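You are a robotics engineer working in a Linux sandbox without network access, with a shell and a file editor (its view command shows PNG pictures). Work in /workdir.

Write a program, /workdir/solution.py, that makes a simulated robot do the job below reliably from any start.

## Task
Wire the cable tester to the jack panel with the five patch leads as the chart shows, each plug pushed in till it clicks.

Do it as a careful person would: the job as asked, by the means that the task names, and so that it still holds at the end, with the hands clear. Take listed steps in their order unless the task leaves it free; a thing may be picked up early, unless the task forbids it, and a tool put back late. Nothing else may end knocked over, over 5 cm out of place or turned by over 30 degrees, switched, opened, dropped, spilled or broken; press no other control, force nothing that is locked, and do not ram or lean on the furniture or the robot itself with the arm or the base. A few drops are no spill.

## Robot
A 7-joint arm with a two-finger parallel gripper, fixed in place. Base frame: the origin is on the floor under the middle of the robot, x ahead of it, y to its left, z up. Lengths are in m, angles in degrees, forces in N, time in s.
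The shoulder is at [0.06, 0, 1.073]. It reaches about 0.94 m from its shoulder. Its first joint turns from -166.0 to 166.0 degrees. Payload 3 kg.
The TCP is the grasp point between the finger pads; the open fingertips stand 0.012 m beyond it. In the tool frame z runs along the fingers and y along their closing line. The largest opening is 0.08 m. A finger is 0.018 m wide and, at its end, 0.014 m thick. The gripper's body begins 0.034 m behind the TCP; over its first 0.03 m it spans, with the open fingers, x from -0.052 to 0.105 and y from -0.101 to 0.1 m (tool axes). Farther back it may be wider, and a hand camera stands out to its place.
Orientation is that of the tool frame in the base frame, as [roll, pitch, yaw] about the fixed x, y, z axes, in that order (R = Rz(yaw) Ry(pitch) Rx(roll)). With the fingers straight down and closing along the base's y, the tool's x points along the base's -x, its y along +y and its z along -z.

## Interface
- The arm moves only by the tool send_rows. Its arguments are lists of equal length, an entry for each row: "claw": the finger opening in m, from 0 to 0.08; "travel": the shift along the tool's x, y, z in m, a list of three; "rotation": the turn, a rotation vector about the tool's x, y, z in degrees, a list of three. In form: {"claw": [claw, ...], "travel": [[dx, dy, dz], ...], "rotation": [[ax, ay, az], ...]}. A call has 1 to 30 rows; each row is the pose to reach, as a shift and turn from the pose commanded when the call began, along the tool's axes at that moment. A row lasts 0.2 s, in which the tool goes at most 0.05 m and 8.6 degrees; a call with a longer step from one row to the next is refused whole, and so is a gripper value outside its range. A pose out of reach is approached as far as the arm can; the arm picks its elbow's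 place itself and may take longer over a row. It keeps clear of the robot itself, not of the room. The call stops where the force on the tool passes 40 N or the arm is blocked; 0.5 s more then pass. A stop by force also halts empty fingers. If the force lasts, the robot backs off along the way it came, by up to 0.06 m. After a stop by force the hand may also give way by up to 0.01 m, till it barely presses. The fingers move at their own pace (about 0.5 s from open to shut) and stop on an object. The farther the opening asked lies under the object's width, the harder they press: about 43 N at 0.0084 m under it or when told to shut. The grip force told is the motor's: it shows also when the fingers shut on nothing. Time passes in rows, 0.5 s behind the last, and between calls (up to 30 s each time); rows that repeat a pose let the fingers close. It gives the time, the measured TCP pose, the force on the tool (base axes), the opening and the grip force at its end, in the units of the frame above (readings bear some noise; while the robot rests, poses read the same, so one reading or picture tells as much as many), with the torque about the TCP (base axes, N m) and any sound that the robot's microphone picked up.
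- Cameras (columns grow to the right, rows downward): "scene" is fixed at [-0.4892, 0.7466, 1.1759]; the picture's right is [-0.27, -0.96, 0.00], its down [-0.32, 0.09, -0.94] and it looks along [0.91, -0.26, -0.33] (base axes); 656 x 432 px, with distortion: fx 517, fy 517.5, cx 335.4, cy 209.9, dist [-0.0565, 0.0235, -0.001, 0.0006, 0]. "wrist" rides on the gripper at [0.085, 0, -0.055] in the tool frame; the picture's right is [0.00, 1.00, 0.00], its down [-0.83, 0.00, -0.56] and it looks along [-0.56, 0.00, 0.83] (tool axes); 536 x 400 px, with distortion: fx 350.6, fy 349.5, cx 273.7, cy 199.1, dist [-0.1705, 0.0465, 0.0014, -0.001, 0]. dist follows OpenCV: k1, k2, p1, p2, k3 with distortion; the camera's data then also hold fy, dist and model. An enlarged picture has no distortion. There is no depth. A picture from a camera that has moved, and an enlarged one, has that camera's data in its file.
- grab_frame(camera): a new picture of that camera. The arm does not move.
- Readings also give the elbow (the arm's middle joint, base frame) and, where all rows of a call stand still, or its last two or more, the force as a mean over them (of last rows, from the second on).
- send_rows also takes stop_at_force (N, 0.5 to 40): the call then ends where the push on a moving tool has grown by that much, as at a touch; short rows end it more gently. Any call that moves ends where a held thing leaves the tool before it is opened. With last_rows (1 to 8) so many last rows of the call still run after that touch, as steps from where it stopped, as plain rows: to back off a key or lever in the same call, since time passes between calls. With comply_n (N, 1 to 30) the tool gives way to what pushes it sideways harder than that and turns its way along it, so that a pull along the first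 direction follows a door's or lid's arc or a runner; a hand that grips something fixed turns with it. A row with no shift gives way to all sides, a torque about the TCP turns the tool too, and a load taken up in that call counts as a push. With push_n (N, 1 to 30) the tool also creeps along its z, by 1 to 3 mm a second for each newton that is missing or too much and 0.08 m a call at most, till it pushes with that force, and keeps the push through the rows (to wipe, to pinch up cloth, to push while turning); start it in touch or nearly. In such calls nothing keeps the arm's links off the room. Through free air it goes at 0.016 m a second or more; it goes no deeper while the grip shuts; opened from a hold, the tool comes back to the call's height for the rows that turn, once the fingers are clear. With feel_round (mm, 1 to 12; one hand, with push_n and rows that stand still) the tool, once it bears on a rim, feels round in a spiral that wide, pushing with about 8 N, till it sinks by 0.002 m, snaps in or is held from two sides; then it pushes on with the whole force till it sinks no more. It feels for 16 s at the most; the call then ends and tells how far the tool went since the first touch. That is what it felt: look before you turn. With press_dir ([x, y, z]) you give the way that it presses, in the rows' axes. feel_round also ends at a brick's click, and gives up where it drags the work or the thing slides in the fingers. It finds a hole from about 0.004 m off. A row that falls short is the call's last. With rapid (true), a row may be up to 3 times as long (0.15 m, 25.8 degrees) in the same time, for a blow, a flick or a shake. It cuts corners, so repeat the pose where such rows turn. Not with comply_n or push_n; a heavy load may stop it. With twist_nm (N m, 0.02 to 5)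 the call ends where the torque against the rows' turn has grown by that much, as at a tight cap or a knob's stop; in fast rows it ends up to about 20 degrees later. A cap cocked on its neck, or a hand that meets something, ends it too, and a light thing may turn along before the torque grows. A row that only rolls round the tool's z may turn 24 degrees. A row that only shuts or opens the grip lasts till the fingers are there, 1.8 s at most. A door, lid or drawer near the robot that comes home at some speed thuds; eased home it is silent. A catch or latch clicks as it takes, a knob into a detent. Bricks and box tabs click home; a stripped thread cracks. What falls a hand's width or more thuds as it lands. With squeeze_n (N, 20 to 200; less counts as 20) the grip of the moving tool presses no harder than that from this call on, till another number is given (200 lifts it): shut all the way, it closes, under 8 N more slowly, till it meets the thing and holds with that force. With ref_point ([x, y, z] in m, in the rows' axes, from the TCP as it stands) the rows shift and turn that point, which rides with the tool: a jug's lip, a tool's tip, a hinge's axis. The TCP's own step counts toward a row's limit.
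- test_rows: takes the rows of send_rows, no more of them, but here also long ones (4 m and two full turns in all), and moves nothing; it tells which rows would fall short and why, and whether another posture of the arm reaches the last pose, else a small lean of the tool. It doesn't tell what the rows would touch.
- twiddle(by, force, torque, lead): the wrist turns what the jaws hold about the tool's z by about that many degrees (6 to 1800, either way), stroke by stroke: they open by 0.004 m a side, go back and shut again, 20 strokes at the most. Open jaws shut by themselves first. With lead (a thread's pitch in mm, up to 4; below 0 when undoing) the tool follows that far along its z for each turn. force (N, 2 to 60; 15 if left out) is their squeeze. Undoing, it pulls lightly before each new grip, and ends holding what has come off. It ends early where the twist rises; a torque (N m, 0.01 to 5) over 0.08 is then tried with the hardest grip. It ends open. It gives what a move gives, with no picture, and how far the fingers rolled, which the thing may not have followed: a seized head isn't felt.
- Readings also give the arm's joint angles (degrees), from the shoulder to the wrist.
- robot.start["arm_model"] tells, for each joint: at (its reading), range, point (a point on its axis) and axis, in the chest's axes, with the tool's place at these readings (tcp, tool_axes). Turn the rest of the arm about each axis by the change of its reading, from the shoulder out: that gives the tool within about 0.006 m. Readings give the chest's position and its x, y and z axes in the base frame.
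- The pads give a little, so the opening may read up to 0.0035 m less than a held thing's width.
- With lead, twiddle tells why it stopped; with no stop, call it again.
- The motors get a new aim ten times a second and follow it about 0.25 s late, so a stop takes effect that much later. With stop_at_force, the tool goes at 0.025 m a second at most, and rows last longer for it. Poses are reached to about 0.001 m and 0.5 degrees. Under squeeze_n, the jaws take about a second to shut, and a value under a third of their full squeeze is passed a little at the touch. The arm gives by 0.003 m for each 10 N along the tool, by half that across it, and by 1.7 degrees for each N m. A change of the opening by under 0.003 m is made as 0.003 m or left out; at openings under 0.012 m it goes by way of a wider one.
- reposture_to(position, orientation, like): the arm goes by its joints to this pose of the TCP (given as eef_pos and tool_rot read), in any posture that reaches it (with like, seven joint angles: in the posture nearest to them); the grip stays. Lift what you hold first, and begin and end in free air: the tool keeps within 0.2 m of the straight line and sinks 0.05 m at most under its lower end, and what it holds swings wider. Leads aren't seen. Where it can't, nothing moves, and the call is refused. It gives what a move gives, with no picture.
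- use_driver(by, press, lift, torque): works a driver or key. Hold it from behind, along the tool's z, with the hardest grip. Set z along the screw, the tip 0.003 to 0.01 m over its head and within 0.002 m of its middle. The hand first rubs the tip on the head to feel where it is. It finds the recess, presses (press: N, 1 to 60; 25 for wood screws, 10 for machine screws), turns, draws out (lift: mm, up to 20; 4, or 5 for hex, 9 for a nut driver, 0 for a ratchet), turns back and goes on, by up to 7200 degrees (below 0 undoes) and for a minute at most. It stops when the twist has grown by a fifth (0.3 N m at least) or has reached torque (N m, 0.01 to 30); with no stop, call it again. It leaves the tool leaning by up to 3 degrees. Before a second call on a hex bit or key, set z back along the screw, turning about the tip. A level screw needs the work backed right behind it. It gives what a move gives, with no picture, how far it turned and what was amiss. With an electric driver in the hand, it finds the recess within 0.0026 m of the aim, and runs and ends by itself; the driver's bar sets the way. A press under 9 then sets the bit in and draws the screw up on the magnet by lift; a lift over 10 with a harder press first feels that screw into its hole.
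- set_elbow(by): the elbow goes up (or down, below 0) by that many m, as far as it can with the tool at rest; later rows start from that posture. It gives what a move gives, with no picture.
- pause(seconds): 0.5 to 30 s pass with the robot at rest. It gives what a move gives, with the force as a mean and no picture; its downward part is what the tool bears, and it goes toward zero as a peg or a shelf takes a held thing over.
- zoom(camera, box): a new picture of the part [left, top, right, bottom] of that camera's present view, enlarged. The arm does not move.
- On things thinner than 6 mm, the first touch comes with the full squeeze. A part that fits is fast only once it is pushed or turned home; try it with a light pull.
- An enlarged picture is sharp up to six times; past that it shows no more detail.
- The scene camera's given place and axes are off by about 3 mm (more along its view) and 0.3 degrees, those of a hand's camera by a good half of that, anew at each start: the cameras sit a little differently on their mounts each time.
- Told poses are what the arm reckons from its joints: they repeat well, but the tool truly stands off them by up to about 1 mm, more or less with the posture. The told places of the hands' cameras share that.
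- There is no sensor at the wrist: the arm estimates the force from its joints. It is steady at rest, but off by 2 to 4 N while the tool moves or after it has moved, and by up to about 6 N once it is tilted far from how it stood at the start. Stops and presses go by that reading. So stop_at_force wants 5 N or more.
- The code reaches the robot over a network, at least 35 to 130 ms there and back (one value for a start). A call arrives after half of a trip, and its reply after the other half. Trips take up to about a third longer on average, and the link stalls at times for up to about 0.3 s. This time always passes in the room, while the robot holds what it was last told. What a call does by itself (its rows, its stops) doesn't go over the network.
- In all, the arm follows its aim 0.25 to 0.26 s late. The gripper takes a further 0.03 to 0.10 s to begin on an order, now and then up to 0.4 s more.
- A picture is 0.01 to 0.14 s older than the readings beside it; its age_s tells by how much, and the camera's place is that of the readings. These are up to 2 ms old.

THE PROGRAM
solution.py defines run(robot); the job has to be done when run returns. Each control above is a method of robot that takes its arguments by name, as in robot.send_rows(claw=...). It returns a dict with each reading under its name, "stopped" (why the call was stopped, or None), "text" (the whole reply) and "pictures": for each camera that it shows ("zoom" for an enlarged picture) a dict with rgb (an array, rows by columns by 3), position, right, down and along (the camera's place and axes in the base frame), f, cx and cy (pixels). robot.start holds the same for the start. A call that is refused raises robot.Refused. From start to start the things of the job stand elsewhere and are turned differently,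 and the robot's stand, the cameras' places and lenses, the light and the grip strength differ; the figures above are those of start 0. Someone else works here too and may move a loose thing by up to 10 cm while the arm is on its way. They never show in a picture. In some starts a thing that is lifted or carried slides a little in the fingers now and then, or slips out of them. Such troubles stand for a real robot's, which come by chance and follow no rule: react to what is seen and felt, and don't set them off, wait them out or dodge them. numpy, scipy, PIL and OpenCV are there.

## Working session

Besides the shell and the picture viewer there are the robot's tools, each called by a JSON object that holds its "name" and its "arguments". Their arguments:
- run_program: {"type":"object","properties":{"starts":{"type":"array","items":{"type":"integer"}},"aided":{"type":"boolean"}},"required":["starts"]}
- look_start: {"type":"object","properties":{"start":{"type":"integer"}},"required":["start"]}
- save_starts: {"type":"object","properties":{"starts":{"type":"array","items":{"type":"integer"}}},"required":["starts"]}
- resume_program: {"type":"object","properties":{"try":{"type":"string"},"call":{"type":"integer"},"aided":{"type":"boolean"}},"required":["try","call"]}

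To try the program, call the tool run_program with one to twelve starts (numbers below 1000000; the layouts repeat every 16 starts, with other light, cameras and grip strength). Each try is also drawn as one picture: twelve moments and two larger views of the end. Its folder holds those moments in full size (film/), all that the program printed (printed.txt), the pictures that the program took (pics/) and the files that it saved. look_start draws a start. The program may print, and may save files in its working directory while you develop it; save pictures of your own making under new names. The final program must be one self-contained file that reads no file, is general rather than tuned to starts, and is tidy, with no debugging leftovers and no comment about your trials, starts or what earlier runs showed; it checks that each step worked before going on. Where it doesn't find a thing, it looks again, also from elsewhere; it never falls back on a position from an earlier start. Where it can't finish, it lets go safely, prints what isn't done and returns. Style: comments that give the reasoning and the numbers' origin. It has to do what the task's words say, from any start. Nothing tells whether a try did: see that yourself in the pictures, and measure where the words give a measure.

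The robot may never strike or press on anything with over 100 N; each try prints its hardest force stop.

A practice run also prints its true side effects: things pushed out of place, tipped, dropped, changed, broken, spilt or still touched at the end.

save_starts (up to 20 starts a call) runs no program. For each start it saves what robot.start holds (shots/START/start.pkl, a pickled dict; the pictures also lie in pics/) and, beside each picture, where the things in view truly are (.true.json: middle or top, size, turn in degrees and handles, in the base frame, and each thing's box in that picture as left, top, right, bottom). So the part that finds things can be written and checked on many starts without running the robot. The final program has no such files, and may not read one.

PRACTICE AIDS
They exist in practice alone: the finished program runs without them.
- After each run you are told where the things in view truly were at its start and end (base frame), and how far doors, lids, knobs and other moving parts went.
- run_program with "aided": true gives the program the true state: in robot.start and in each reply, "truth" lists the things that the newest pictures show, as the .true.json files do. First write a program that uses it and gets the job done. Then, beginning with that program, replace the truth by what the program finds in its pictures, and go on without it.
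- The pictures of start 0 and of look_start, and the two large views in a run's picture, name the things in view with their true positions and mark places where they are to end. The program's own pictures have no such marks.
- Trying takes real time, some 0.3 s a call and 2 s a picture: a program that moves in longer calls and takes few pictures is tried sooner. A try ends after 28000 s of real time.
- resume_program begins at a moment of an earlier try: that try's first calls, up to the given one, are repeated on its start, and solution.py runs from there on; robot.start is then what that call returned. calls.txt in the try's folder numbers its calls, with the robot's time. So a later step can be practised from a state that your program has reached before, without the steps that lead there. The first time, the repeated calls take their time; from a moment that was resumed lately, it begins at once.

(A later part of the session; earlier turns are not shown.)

```bash
cd /workdir; ls; cat mk.sh; wc -l dev/p*.py; ls old; ls runs 2>/dev/null | tail -5
```

```text
__pycache__
dev
lib.sh
mk.sh
old
pics
runs
shots
solution.py
start0
#!/bin/sh
# ./mk.sh [extra dev files...] : solution.py = p1..p8 + extras
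cd /workdir; cat dev/p[1-9]_*.py > dev/lib.py; cat dev/lib.py > solution.py
for f in "$@"; do cat dev/$f.py >> solution.py; done
python -m py_compile solution.py
  212 dev/p1_geom.py
  251 dev/p2_arm.py
  104 dev/p3_boxes.py
   79 dev/p4_plan.py
  234 dev/p5_see.py
  105 dev/p6_chart.py
  384 dev/p7_choose.py
  569 dev/p8_job.py
 1938 total
dev_ctx10
dev_ctx11
dev_ctx12
dev_ctx13
dev_ctx6
dev_ctx7
dev_ctx8
dev_ctx9
sol_051.py
sol_056.py
sol_059.py
sol_071.py
sol_072.py
sol_074.py
sol_075.py
076_start28
076_start44
076_start60
076_start76
076_start92
```

```bash
cd /workdir; cat dev/p8_job.py
```

```text
# ----------------------------------------------------------------- the job

BETWEEN_PLUGS = 0.024  # an opening with which the fingers fit between plugs in their jacks
PUSH_FORCE = 30   # N, the most that the arm keeps up by itself
# A plug may pivot between the pads and then wedges in its jack. Each push sets
# it some 4 degrees straighter, and the hand's pitch makes up for the rest. Below
# -11 degrees the hand would touch the tester's top.
PITCHES_NOSE_DOWN, PITCHES_NOSE_UP = (0, 4, 9, 4, -5), (-7, -7, -11, -4, 0)
PATIENCE = 4      # rounds for a lead's free end before the lead is laid anew
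HAULS = 8         # enough to draw a lead along the whole bench
ROUNDS = 100      # ten plugs, and ample to spare for shifting and second tries


class NothingToTake(Trouble):
    """The pictures show no way to go on."""


class Job:
    def __init__(self, robot):
        self.robot, self.arm = robot, Arm(robot)
        self.bench = None
        self.calibrated = False
        self.held = None  # the pinch in which a plug is held
        # What has been tried, so as to try otherwise: for each lead its layings,
        # and the rounds spent on its free end since the last of them.
        self.laid = collections.defaultdict(list)
        self.spent = collections.Counter()
        self.hauled = collections.Counter()
        self.put_aside = collections.Counter()
        self.sideways = collections.Counter()  # how often a lead's first plug lay on its side
        self.shifted = None  # the lead that has just been moved to where it can be taken

    # Finding the boxes and the chart.

    def look_from(self, pose):
        self.arm.claw = OPEN  # keeps the fingers at the picture's sides
        self.arm.travel(pose.pulled_in(0.33, 0.72))
        self.arm.unwind()
        self.calibrated = self.calibrated or self.arm.calibrate()
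        return self.arm.look()

    def tester_views(self):
        """Pictures toward the tester: where the fixed camera shows it, else all round."""
        def glimpses():
            yield tester_glimpse(View(self.robot.start["pictures"]["scene"]))
            for bearing in (0, 45, 90, -45, -90):
                ground = SHOULDER * (1, 1, 0) + 0.55 * level(bearing) + BENCH_Z * UP
                yield tester_glimpse(self.look_from(camera_pose(ground, bearing, 0.5)))

        for place in glimpses():
            for aside in (0, -20, 20) if place is not None else ():
                yield self.look_from(camera_pose(place, bearing_of(place) + aside, 0.38))

    def find_tester(self):
        tester = Box("tester", 5, 0.101, 0.10, 0.062)
        for view in self.tester_views():
            place = tester_glimpse(view)
            if place is not None and place_tester(tester, view, place) > 0.5:
                tester.search(view, grid(span(0.01, 0.002), span(0.012, 0.0015), [0.0]), span(5, 1), 1.0)
                if np.median(tester.fit(view)) > 0.4:
                    return tester
        raise Trouble("the tester was not found")

    def find_panel(self, tester):
        """The panel stands in line with the tester, on its right."""
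        panel = Box("panel", 6, 0.113, 0.05, 0.049)
        for y, distance in ((-0.2, 0.36), (-0.3, 0.36), (-0.25, 0.42)):
            view = self.look_from(camera_pose(tester.point(y=y), tester.heading, distance))
            panel.origin, panel.heading = tester.point(y=-0.3), tester.heading
            panel.search(view, grid(span(0.03, 0.002), span(0.09, 0.0015), [0.0]), span(6, 2), 1.0)
            # One jack astray, five bezels would still fit; so the worst one decides.
            if panel.fit(view).min() > 0.3:
                return panel
        raise Trouble("the jack panel was not found")

    def find_chart(self, tester):
        """The chart stands behind the boxes."""
        for y, height in itertools.product((-0.12, -0.04, -0.2), (0.11, 0.14)):
            chart = read_chart(self.look_from(
                camera_pose(tester.point(0.28, y, height), tester.heading, 0.42, 22)))
            if chart:
                return chart
        raise Trouble("the chart could not be read")

    def measure(self, box):
        """Fit the jacks from close by, as a plug has only a millimetre or two of play."""
        for aside in (0.0, 0.02, -0.02):
            pose = Pose(box.point(-0.085, aside, 0.085), box.heading, 15).unwound()
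            self.arm.travel(pose.at_height(0.97))
            self.arm.move(pose)
            met = box.fit(self.arm.look())
            self.arm.move(pose.at_height(0.97))
            if np.median(met) > 0.7:
                return
        raise Trouble(f"the jacks of the {box.name} could not be made out")

    def get_bearings(self):
        tester = self.find_tester()
        panel = self.find_panel(tester)
        chart = self.find_chart(tester)
        for box in (tester, panel):
            self.measure(box)
        self.bench = Bench(tester, panel, chart)

    # Looking for the leads.

    def sight_from(self, pose):
        view = self.look_from(pose)
        return self.bench.sight(view, self.arm.pose, self.arm.width)

    def overview(self, *places):
        """Sights of these places (x, y in the tester's axes), the nearest end first."""
        targets = sorted((self.bench.tester.point(x, y, -JACK_HEIGHT) for x, y in places), key=bearing_of)
        if bearing_of(self.arm.pose.position) > bearing_of(np.mean(targets, 0)):
            targets.reverse()
        return [self.sight_from(camera_pose(t, bearing_of(t), 0.42, -5)) for t in targets]

    def check_jacks(self, sights):
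        """Strike off any plug that has been pulled out again; in doubt, a close look decides."""
        bench = self.bench
        for end in list(bench.seated):
            if not any(bench.shown_in(*end, sight, 0.15) for sight in sights):
                close = self.sight_from(camera_pose(bench.seat(*end), end[1].heading, 0.26, -8))
                if not bench.shown_in(*end, close, 0.4):
                    del bench.seated[end]

    def survey(self):
        """Look over the whole bench; from further places too while a plug is missing."""
        bench = self.bench
        sights = self.overview((-0.05, 0.3), (-0.05, -0.11), (-0.05, -0.5))
        self.check_jacks(sights)
        bench.take_in(sights)
        for places in (((-0.12, -0.3), (-0.12, 0.1)), ((0.1, 0.3), (0.1, -0.56))):
            if len(bench.plugs) + len(bench.seated) < 2 * len(NAMES):
                bench.take_in(bench.sights + self.overview(*places))

    def look_down_at(self, point, heading):
        """A sight from just above a point, which also sharpens the plan; None if there is no room."""
        arm, bench = self.arm, self.bench
        outward = bearing_of(point)
        poses = [camera_pose(point, h, distance, tilt) for h, distance, tilt in
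                 ((heading, 0.22, -8), (outward, 0.24, -5), (outward, 0.27, 12))]
        pose = next((p for p in poses if bench.hand_fits(p, OPEN, 0.015)), None)
        if pose is None:
            return None
        arm.travel(pose.at_height(max(pose.position[2], TRAVEL_Z)))
        arm.unwind()
        arm.move(pose)
        sight = bench.sight(arm.look(), arm.pose, arm.width)
        bench.plan = Plan(bench.tester, bench.sights + [sight])
        return sight

    def look_closely(self, plug, heading):
        """The plug as it lies now; None if it is not there."""
        sight = self.look_down_at(plug.middle, heading)
        if sight is None:
            return plug
        seen = sight.plug_near(plug.colour, plug.middle)
        if seen and np.linalg.norm(seen.middle - plug.middle) < 0.012:
            seen.colour = plug.colour
            return seen
        # Lying against its partner, a plug has no clear outline; but it is still there.
        body = plug.middle + grid(span(0.009, 0.003), span(0.003, 0.003), [0.0]) @ plug.axes.T
        return plug if alike(sight.labels_at(body), plug.colour).mean() > 0.9 else None

    # Handling a plug.

    def holds(self, widths):
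        return widths[0] < self.arm.width < widths[1]

    def take(self, pinch):
        """Come down from above, gently at the last, and close the fingers."""
        arm, pose, name = self.arm, pinch.pose, NAMES[pinch.plug.colour]
        over = [pose.shifted(height * UP) for height in (0.08, 0.06, 0.045, 0.032, 0.022)]
        self.bench.failed.append(pose)  # till it has worked
        arm.claw = pinch.claw
        arm.rise(TRAVEL_Z)
        arm.travel(Pose(pose.position, pose.heading, pose.tilt).at_height(TRAVEL_Z).pulled_in(0.0, 0.75))
        arm.unwind()
        if not (arm.can_reach(over[0], over[-1], pose) and arm.move(*over)):
            raise Trouble(f"the {name} plug is out of reach")
        arm.settle(over[-1], 0.001)
        arm.move(pose, step=0.0025, stop_at_force=7)
        if pose.roll and arm.pose.near(pose, 0.007, 2.0):
            # The lower finger stands on the bench and rises as it closes; the hand follows down.
            arm.set_claw(HELD_AT_ALL[1])
            arm.move(pose, step=0.0025, stop_at_force=7)
        if not arm.pose.near(pose, 0.003, 2.0):
            raise Trouble(f"the fingers did not get down beside the {name} plug")
        arm.set_claw(0.0)
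        if not self.holds(HELD_CORD if pinch.on_cord else HELD_AT_ALL):
            raise Trouble(f"the fingers missed the {name} plug")
        self.bench.failed.pop()
        self.held = pinch

    def take_flat(self, pinch):
        """Take a plug by its sides; where it stands on an edge, with the hand rolled."""
        self.take(pinch)
        for roll in (ROLL, -ROLL):
            rolled = Pinch(pinch.plug, ROLLED_GRIP, pinch.skew, roll=roll)
            if not self.holds(HELD_FLAT) and self.bench.fits(rolled):
                self.let_go(rolled.claw)
                with contextlib.suppress(Trouble):  # the hand's low end may come down on a lead
                    self.take(rolled)
        if self.held is None:
            self.let_go(self.arm.width + 0.012)
            self.take(pinch)

    def check_hold(self, least_width):
        if self.arm.width < least_width:
            name, self.held = NAMES[self.held.plug.colour], None
            raise Trouble(f"the {name} plug slipped out of the fingers")

    def carry(self, *way):
        """Falling short of a way point does no harm; losing the plug or meeting something does."""
        arm, width = self.arm, self.arm.width
        while way and not (arm.move(*way, step=0.025, turn=6.0) or arm.reply["stopped"]):
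            missed = min(way, key=lambda pose: np.linalg.norm(pose.position - arm.pose.position))
            way = way[way.index(missed) + 1:]
        self.check_hold(width / 2)
        if arm.reply["stopped"]:
            raise Trouble(f"the arm was stopped: {arm.reply['stopped']}")

    def let_go(self, claw):
        """Open and draw back along the fingers, then rise."""
        arm = self.arm
        arm.set_claw(claw)
        self.held = None
        back = arm.pose.shifted(-0.03 * arm.axes[:, 2])
        arm.move(back, back.at_height(max(back.position[2], TRAVEL_Z)))
        arm.rise(TRAVEL_Z)

    def set_down(self, pose):
        self.carry(pose.shifted(0.02 * UP))
        self.arm.move(pose.shifted(0.002 * UP), step=0.004, stop_at_force=6)
        self.let_go(self.arm.width + 0.012)

    def take_for_wiring(self, plug):
        """True with the plug in the fingers, False if it has only been moved to a better place."""
        bench, planned = self.bench, self.bench.approach(plug)[0].pose
        seen = self.look_closely(plug, planned.heading)
        pinch, shift = bench.approach(seen) if seen else (None, None)
        if pinch is None:
            bench.failed.append(planned)
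            raise Trouble(f"the {NAMES[plug.colour]} plug "
                          + ("cannot be gripped where it lies" if seen else "is not where it was"))
        if shift is None:
            self.take_flat(pinch)
            return True
        self.take(pinch)
        up, over, down = pinch.shift_way(shift)
        self.carry(up, over)
        self.set_down(down)
        return False

    def haul(self, planned):
        """Draw a lead out by its cord; gently, as it may catch on the leads over it."""
        arm, colour = self.arm, planned.plug.colour
        self.hauled[colour] += 1
        self.look_down_at(planned.point, planned.pose.heading)
        pinch, shift = self.bench.hauling(colour)
        if pinch is None:
            self.bench.failed.append(planned.pose)
            raise Trouble(f"the {NAMES[colour]} cord cannot be gripped where it lies")
        self.take(pinch)
        up, over, down = pinch.shift_way(shift)
        if not arm.move(up, over, step=0.005, stop_at_force=10):
            self.bench.failed.append(pinch.pose)
        self.set_down(arm.pose.at_height(down.position[2]))

    def lay(self, laying):
        """Lift the lead till it hangs free, which untwists it, and lay it down."""
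        arm, bench = self.arm, self.bench
        self.laid[self.held.plug.colour].append(laying)
        low = arm.pose.at_height(BENCH_Z + 0.07)
        upright = Pose(low.position, low.heading)
        self.carry(low, upright.at_height(BENCH_Z + 0.13),
                   upright.at_height(BENCH_Z + 0.21).pulled_in(0.34, 0.72),
                   upright.at_height(BENCH_Z + HANG_HEIGHT + 0.01).pulled_in(0.36, 0.58))
        hanging, *down = [bench.holding(*place) for place in laying.way()]
        self.carry(*round_the_base(arm.pose, hanging))
        arm.unwind()
        arm.call(self.robot.pause, seconds=2)  # the swinging dies down
        self.carry(*down)

    def line_up(self, box, pitch):
        """Bring the held plug before its jack, and give the hand's pose there."""
        arm, ahead = self.arm, level(box.heading)
        # 10 mm of air allow for a plug that has slid forward in the fingers.
        middle = self.bench.jack(self.held.plug.colour, box) - (NOSE_END + 0.01) * ahead
        # Near the base, the wrist cannot always lean back as far as it is asked to.
        for tried in range(pitch, min(PITCHES_NOSE_UP) - 1, -5):
            ready = self.held.grip.pose(middle, box.heading, tried).unwound()
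            self.carry(ready.shifted(-0.004 * ahead), ready)
            arm.settle(ready)
            if arm.pose.near(ready, 0.002, 1.5):
                return ready
            if not arm.pose.near(ready, 0.02, 10):
                break
        raise Trouble(f"the arm fell short of the {box.name}")

    def push_in(self, box, pitch, spiral):
        """One push. Gives whether the plug clicked, and how far the hand rose to find the jack."""
        arm, ahead = self.arm, level(box.heading)
        ready = self.line_up(box, pitch)
        clicked = arm.push(ahead, PUSH_FORCE, spiral)
        depth, _, rise = (arm.pose.position - ready.position) @ box.axes
        if not clicked and depth > 0.0295:
            # A plug is home after 23 mm. This one is held so near its nose that
            # the fingers have met the box; the jack holds it while they go back.
            arm.set_claw(BETWEEN_PLUGS)
            arm.move(arm.pose.shifted(-0.007 * ahead))
            arm.set_claw(0.0)
            self.check_hold(HELD_AT_ALL[0])
            clicked = arm.push(ahead, PUSH_FORCE, 1)
        if not clicked:
            self.carry(arm.pose.shifted(((ready.position - arm.pose.position) @ ahead - 0.004) * ahead))
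        return clicked, rise

    def plug_in(self, box, side):
        """Push the held plug into its jack of this box till it clicks."""
        colour = self.held.plug.colour
        if not self.holds(HELD_FLAT):
            raise Trouble(f"the {NAMES[colour]} plug has turned in the fingers")
        clicked, rise = self.push_in(box, 0, 4)
        pitches = PITCHES_NOSE_DOWN if rise > -0.0005 else PITCHES_NOSE_UP
        if not (clicked or any(self.push_in(box, pitch, 6)[0] for pitch in pitches)):
            raise Trouble(f"the {NAMES[colour]} plug did not click into the {box.name}")
        self.bench.seated[colour, box] = side
        self.let_go(BETWEEN_PLUGS)

    def grip_in_jack(self, colour, box):
        arm = self.arm
        pinch = Pinch(Plug(colour, self.bench.seat(colour, box), box.heading), WIRING_GRIP, 0)
        back = pinch.pose.shifted(-0.03 * pinch.pose.axes[:, 2])
        arm.claw = BETWEEN_PLUGS
        arm.travel(back.at_height(TRAVEL_Z))
        arm.unwind()
        if not (arm.move(back) and arm.move(pinch.pose, step=0.0025, stop_at_force=7)):
            raise Trouble(f"the fingers did not get down beside the {NAMES[colour]} plug")
        arm.set_claw(0.0)
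        if not self.holds(HELD_AT_ALL):
            raise Trouble(f"the fingers missed the {NAMES[colour]} plug")
        return pinch

    def unplug(self, colour, box):
        """Take a plug out of its jack again."""
        arm = self.arm
        pinch, tugged = self.grip_in_jack(colour, box), arm.tugged
        arm.move(pinch.pose.shifted(-0.03 * level(box.heading)), step=0.004)
        arm.tugged = tugged  # this pop was meant
        self.held = pinch
        del self.bench.seated[colour, box]

    def press_home(self):
        """A tug may have drawn a plug out by less than the pictures show, so each is pushed again."""
        arm = self.arm
        arm.tugged = False
        ends = list(self.bench.seated)
        for colour, box in ends:
            with contextlib.suppress(Trouble):  # one that cannot be gripped does not hold up the rest
                gripped = self.grip_in_jack(colour, box).pose
                clicked = arm.push(level(box.heading), PUSH_FORCE, 1)
                # On a plug that was far out, the fingers reach the box before it is home.
                if not (clicked or arm.pose.near(gripped, 0.004, 10)) and ends.count((colour, box)) < 3:
                    ends.append((colour, box))
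            self.let_go(BETWEEN_PLUGS)

    # The order of the work.

    def cheapest(self, choices):
        """Of (cost, colour, laying, ...) the best; a laying that has been tried counts as blocked."""
        def cost(choice):
            base, colour, laying = choice[:3]
            return base + sum(12 + (old.chord == laying.chord) for old in self.laid[colour]
                              if (old.box, old.side) == (laying.box, laying.side))

        return min(choices, key=cost, default=None)

    def park(self, sides):
        """Lay the held lead down beside the boxes. Let go before them, it would
        hang half over the bench's edge and might slide off."""
        bench, colour = self.bench, self.held.plug.colour
        choice = self.cheapest((cost, colour, laying) for side in sides
                               for cost, laying in bench.parkings(colour, side))
        if choice:
            laying = choice[2]
            self.lay(laying)
            self.set_down(bench.holding(*laying.end, BODY[2], laying.heading))

    def lay_aside(self, plug, side):
        self.put_aside[plug.colour] += 1
        if self.take_for_wiring(plug):
            self.park([side])
        if self.held:
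            self.let_go(self.held.claw)

    def begin_lead(self):
        bench = self.bench
        openings = [(cost - 12 * (plug.colour == self.shifted), plug.colour, laying, plug)
                    for cost, plug, laying in bench.openings()]
        # A lead that cannot be had is drawn out before further leads are wired over it.
        for colour in set(NAMES) - {opening[1] for opening in openings}:
            urgent = not openings or any(map(bench.before_boxes, bench.loose(colour)))
            if urgent and not bench.ends_in(colour) and self.hauled[colour] < HAULS:
                pinch, _ = bench.hauling(colour)
                if pinch:
                    return self.haul(pinch)
        choice = self.cheapest(openings)
        if choice is None:
            self.bench.failed.clear()  # with nothing else left, those are worth another try
            raise NothingToTake("no lead is in sight that could be taken")
        _, colour, laying, plug = choice
        if bench.across_jacks(colour):
            # This lead has to go first, so one that it would pin down makes way for it.
            under = self.cheapest(opening for opening in openings
                                  if bench.in_the_way(opening[3], colour) and self.put_aside[opening[1]] < 3)
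            if under:
                return self.lay_aside(under[3], under[2].side)
        again = colour == self.shifted
        self.spent[colour], self.shifted = 0, None
        if self.take_for_wiring(plug):
            self.first_end(colour, laying)
        elif not again:
            self.shifted = colour

    def first_end(self, colour, laying):
        if not self.holds(HELD_FLAT):
            # Its partner may lie better. If that is no help, the lead is laid down afresh.
            self.sideways[colour] += 1
            if self.sideways[colour] % 2 == 0:
                self.park((-1, 1))
            if self.held:
                self.bench.failed.append(self.held.pose)
                self.let_go(self.held.claw)
            raise Trouble(f"the {NAMES[colour]} plug lay on its side")
        try:
            self.lay(laying)
            self.plug_in(laying.box, laying.side)
        except Trouble as trouble:
            if self.held and not isinstance(trouble, Caught):
                self.park([laying.side])
            raise

    def second_end(self, colour, box, side):
        arm, bench = self.arm, self.bench
        start, end = bench.tester.local(arm.pose.position)[1], bench.jack_y(colour, box)
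        # High enough to pass over the plugs that are in already.
        self.carry(arm.pose.at_height(BENCH_Z + 0.12), bench.holding(-0.06, (start + end) / 2, 0.13, 0),
                   bench.holding(-0.05, end, 0.11, 0))
        self.plug_in(box, side)

    def finish_lead(self, colour):
        """Wire the free end; if it is not to be had, take the other out and lay the lead anew."""
        bench = self.bench
        first, = bench.ends_in(colour)
        side = bench.seated[colour, first]
        self.spent[colour] += 1
        free = next((plug for plug in bench.loose(colour) if bench.approach(plug)[0]), None)
        if free is None or self.spent[colour] > PATIENCE:
            # A lead with a twist in it may lie down better the other way.
            choice = self.cheapest((cost + 2 * (way != side), colour, laying) for way in (-1, 1)
                                   for cost, laying in bench.layings(colour, way))
            if choice is None:
                raise NothingToTake(f"there is no room to lay the {NAMES[colour]} lead")
            self.spent[colour] = 0
            self.unplug(colour, first)
            self.first_end(colour, choice[2])
        elif self.take_for_wiring(free):
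            if not self.holds(HELD_FLAT):
                self.spent[colour] = PATIENCE
                self.let_go(self.held.claw)
                raise Trouble(f"the {NAMES[colour]} plug lies on its side")
            self.second_end(colour, bench.panel if first is bench.tester else bench.tester, -side)

    def put_down(self):
        """Put what is held at the nearest free place before the boxes."""
        bench, pinch, here = self.bench, self.held, self.arm.pose
        colour = pinch.plug.colour
        heading, room = here.heading - pinch.grip.facing, bench.room(colour)
        spots = [Plug(colour, bench.on_mat(place), heading)
                 for place in grid([-0.08, -0.1, -0.12], np.arange(-0.6, 0.4, 0.02))]
        poses = {spot: Pose(pinch.grip.pose(spot.middle, heading).position, here.heading, pinch.pose.tilt)
                 for spot in spots}
        spot = min(spots, key=lambda s: (not bench.hand_fits(poses[s], pinch.claw),
                                         not bench.free_place(s, room),
                                         np.linalg.norm(s.middle - here.position)))
        self.carry(here.at_height(max(here.position[2], BENCH_Z + 0.11)), poses[spot].shifted(0.1 * UP))
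        self.set_down(poses[spot])

    def unhook(self):
        """A cord can catch on the ledge over a pad. It slips off when it pulls from the
        side, so the open hand goes gently both ways along the boxes, fingertips first."""
        arm, tester = self.arm, self.bench.tester

        def gently(pose):
            with contextlib.suppress(Caught):
                return arm.move(pose, step=0.025, stop_at_force=8)

        self.held = None
        arm.set_claw(arm.width + 0.012)
        for _ in range(3):
            low = Pose(tester.point(-0.1, tester.local(arm.pose.position)[1], 0.08), tester.heading).unwound()
            gently(arm.pose.at_height(low.position[2]))
            arm.claw = OPEN
            for side in (1, -1):
                rolled = Pose(low.position, low.heading, 0, 35 * side)
                gently(rolled)
                gently(rolled.shifted(0.25 * side * tester.axes[:, 1]).pulled_in(0.33, 0.72))
            gently(low)
            # No cord that is in its jacks reaches this high.
            if gently(low.at_height(BENCH_Z + 0.36)):
                return

    def clear_hand(self, trouble):
        """After a trouble, get the hand empty and up in free air."""
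        caught = isinstance(trouble, Caught)
        try:
            if self.held:
                self.put_down()
        except Trouble as further:
            caught |= isinstance(further, Caught)
        if not caught:
            with contextlib.suppress(Caught):
                return self.let_go(max(self.arm.claw, self.arm.width + 0.012))
        self.unhook()

    def missing(self):
        return [(colour, box) for colour in NAMES for box in self.bench.boxes
                if (colour, box) not in self.bench.seated]

    def wire_all(self):
        idle = 0
        for _ in range(ROUNDS):
            try:
                self.survey()
                begun = [colour for colour in NAMES if len(self.bench.ends_in(colour)) == 1]
                if begun:
                    self.finish_lead(begun[0])
                elif self.missing():
                    self.begin_lead()
                elif self.arm.tugged:
                    self.press_home()
                else:
                    return
                idle = 0
            except (Trouble, self.robot.Refused) as trouble:
                idle = idle + 1 if isinstance(trouble, NothingToTake) else 0
                if idle == 3:
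                    print(f"Giving up, as {trouble}.")
                    return
                print(f"Trying again, as {trouble}.")
                self.clear_hand(trouble)


def run(robot):
    job = Job(robot)
    try:
        job.get_bearings()
    except Trouble as trouble:
        print(f"Nothing is wired, as {trouble}.")
        return
    job.wire_all()
    for colour, box in job.missing():
        print(f"Not done: the {NAMES[colour]} lead is not in the {box.name}.")
    if not job.missing():
        print("All five leads are wired as the chart shows.")
```

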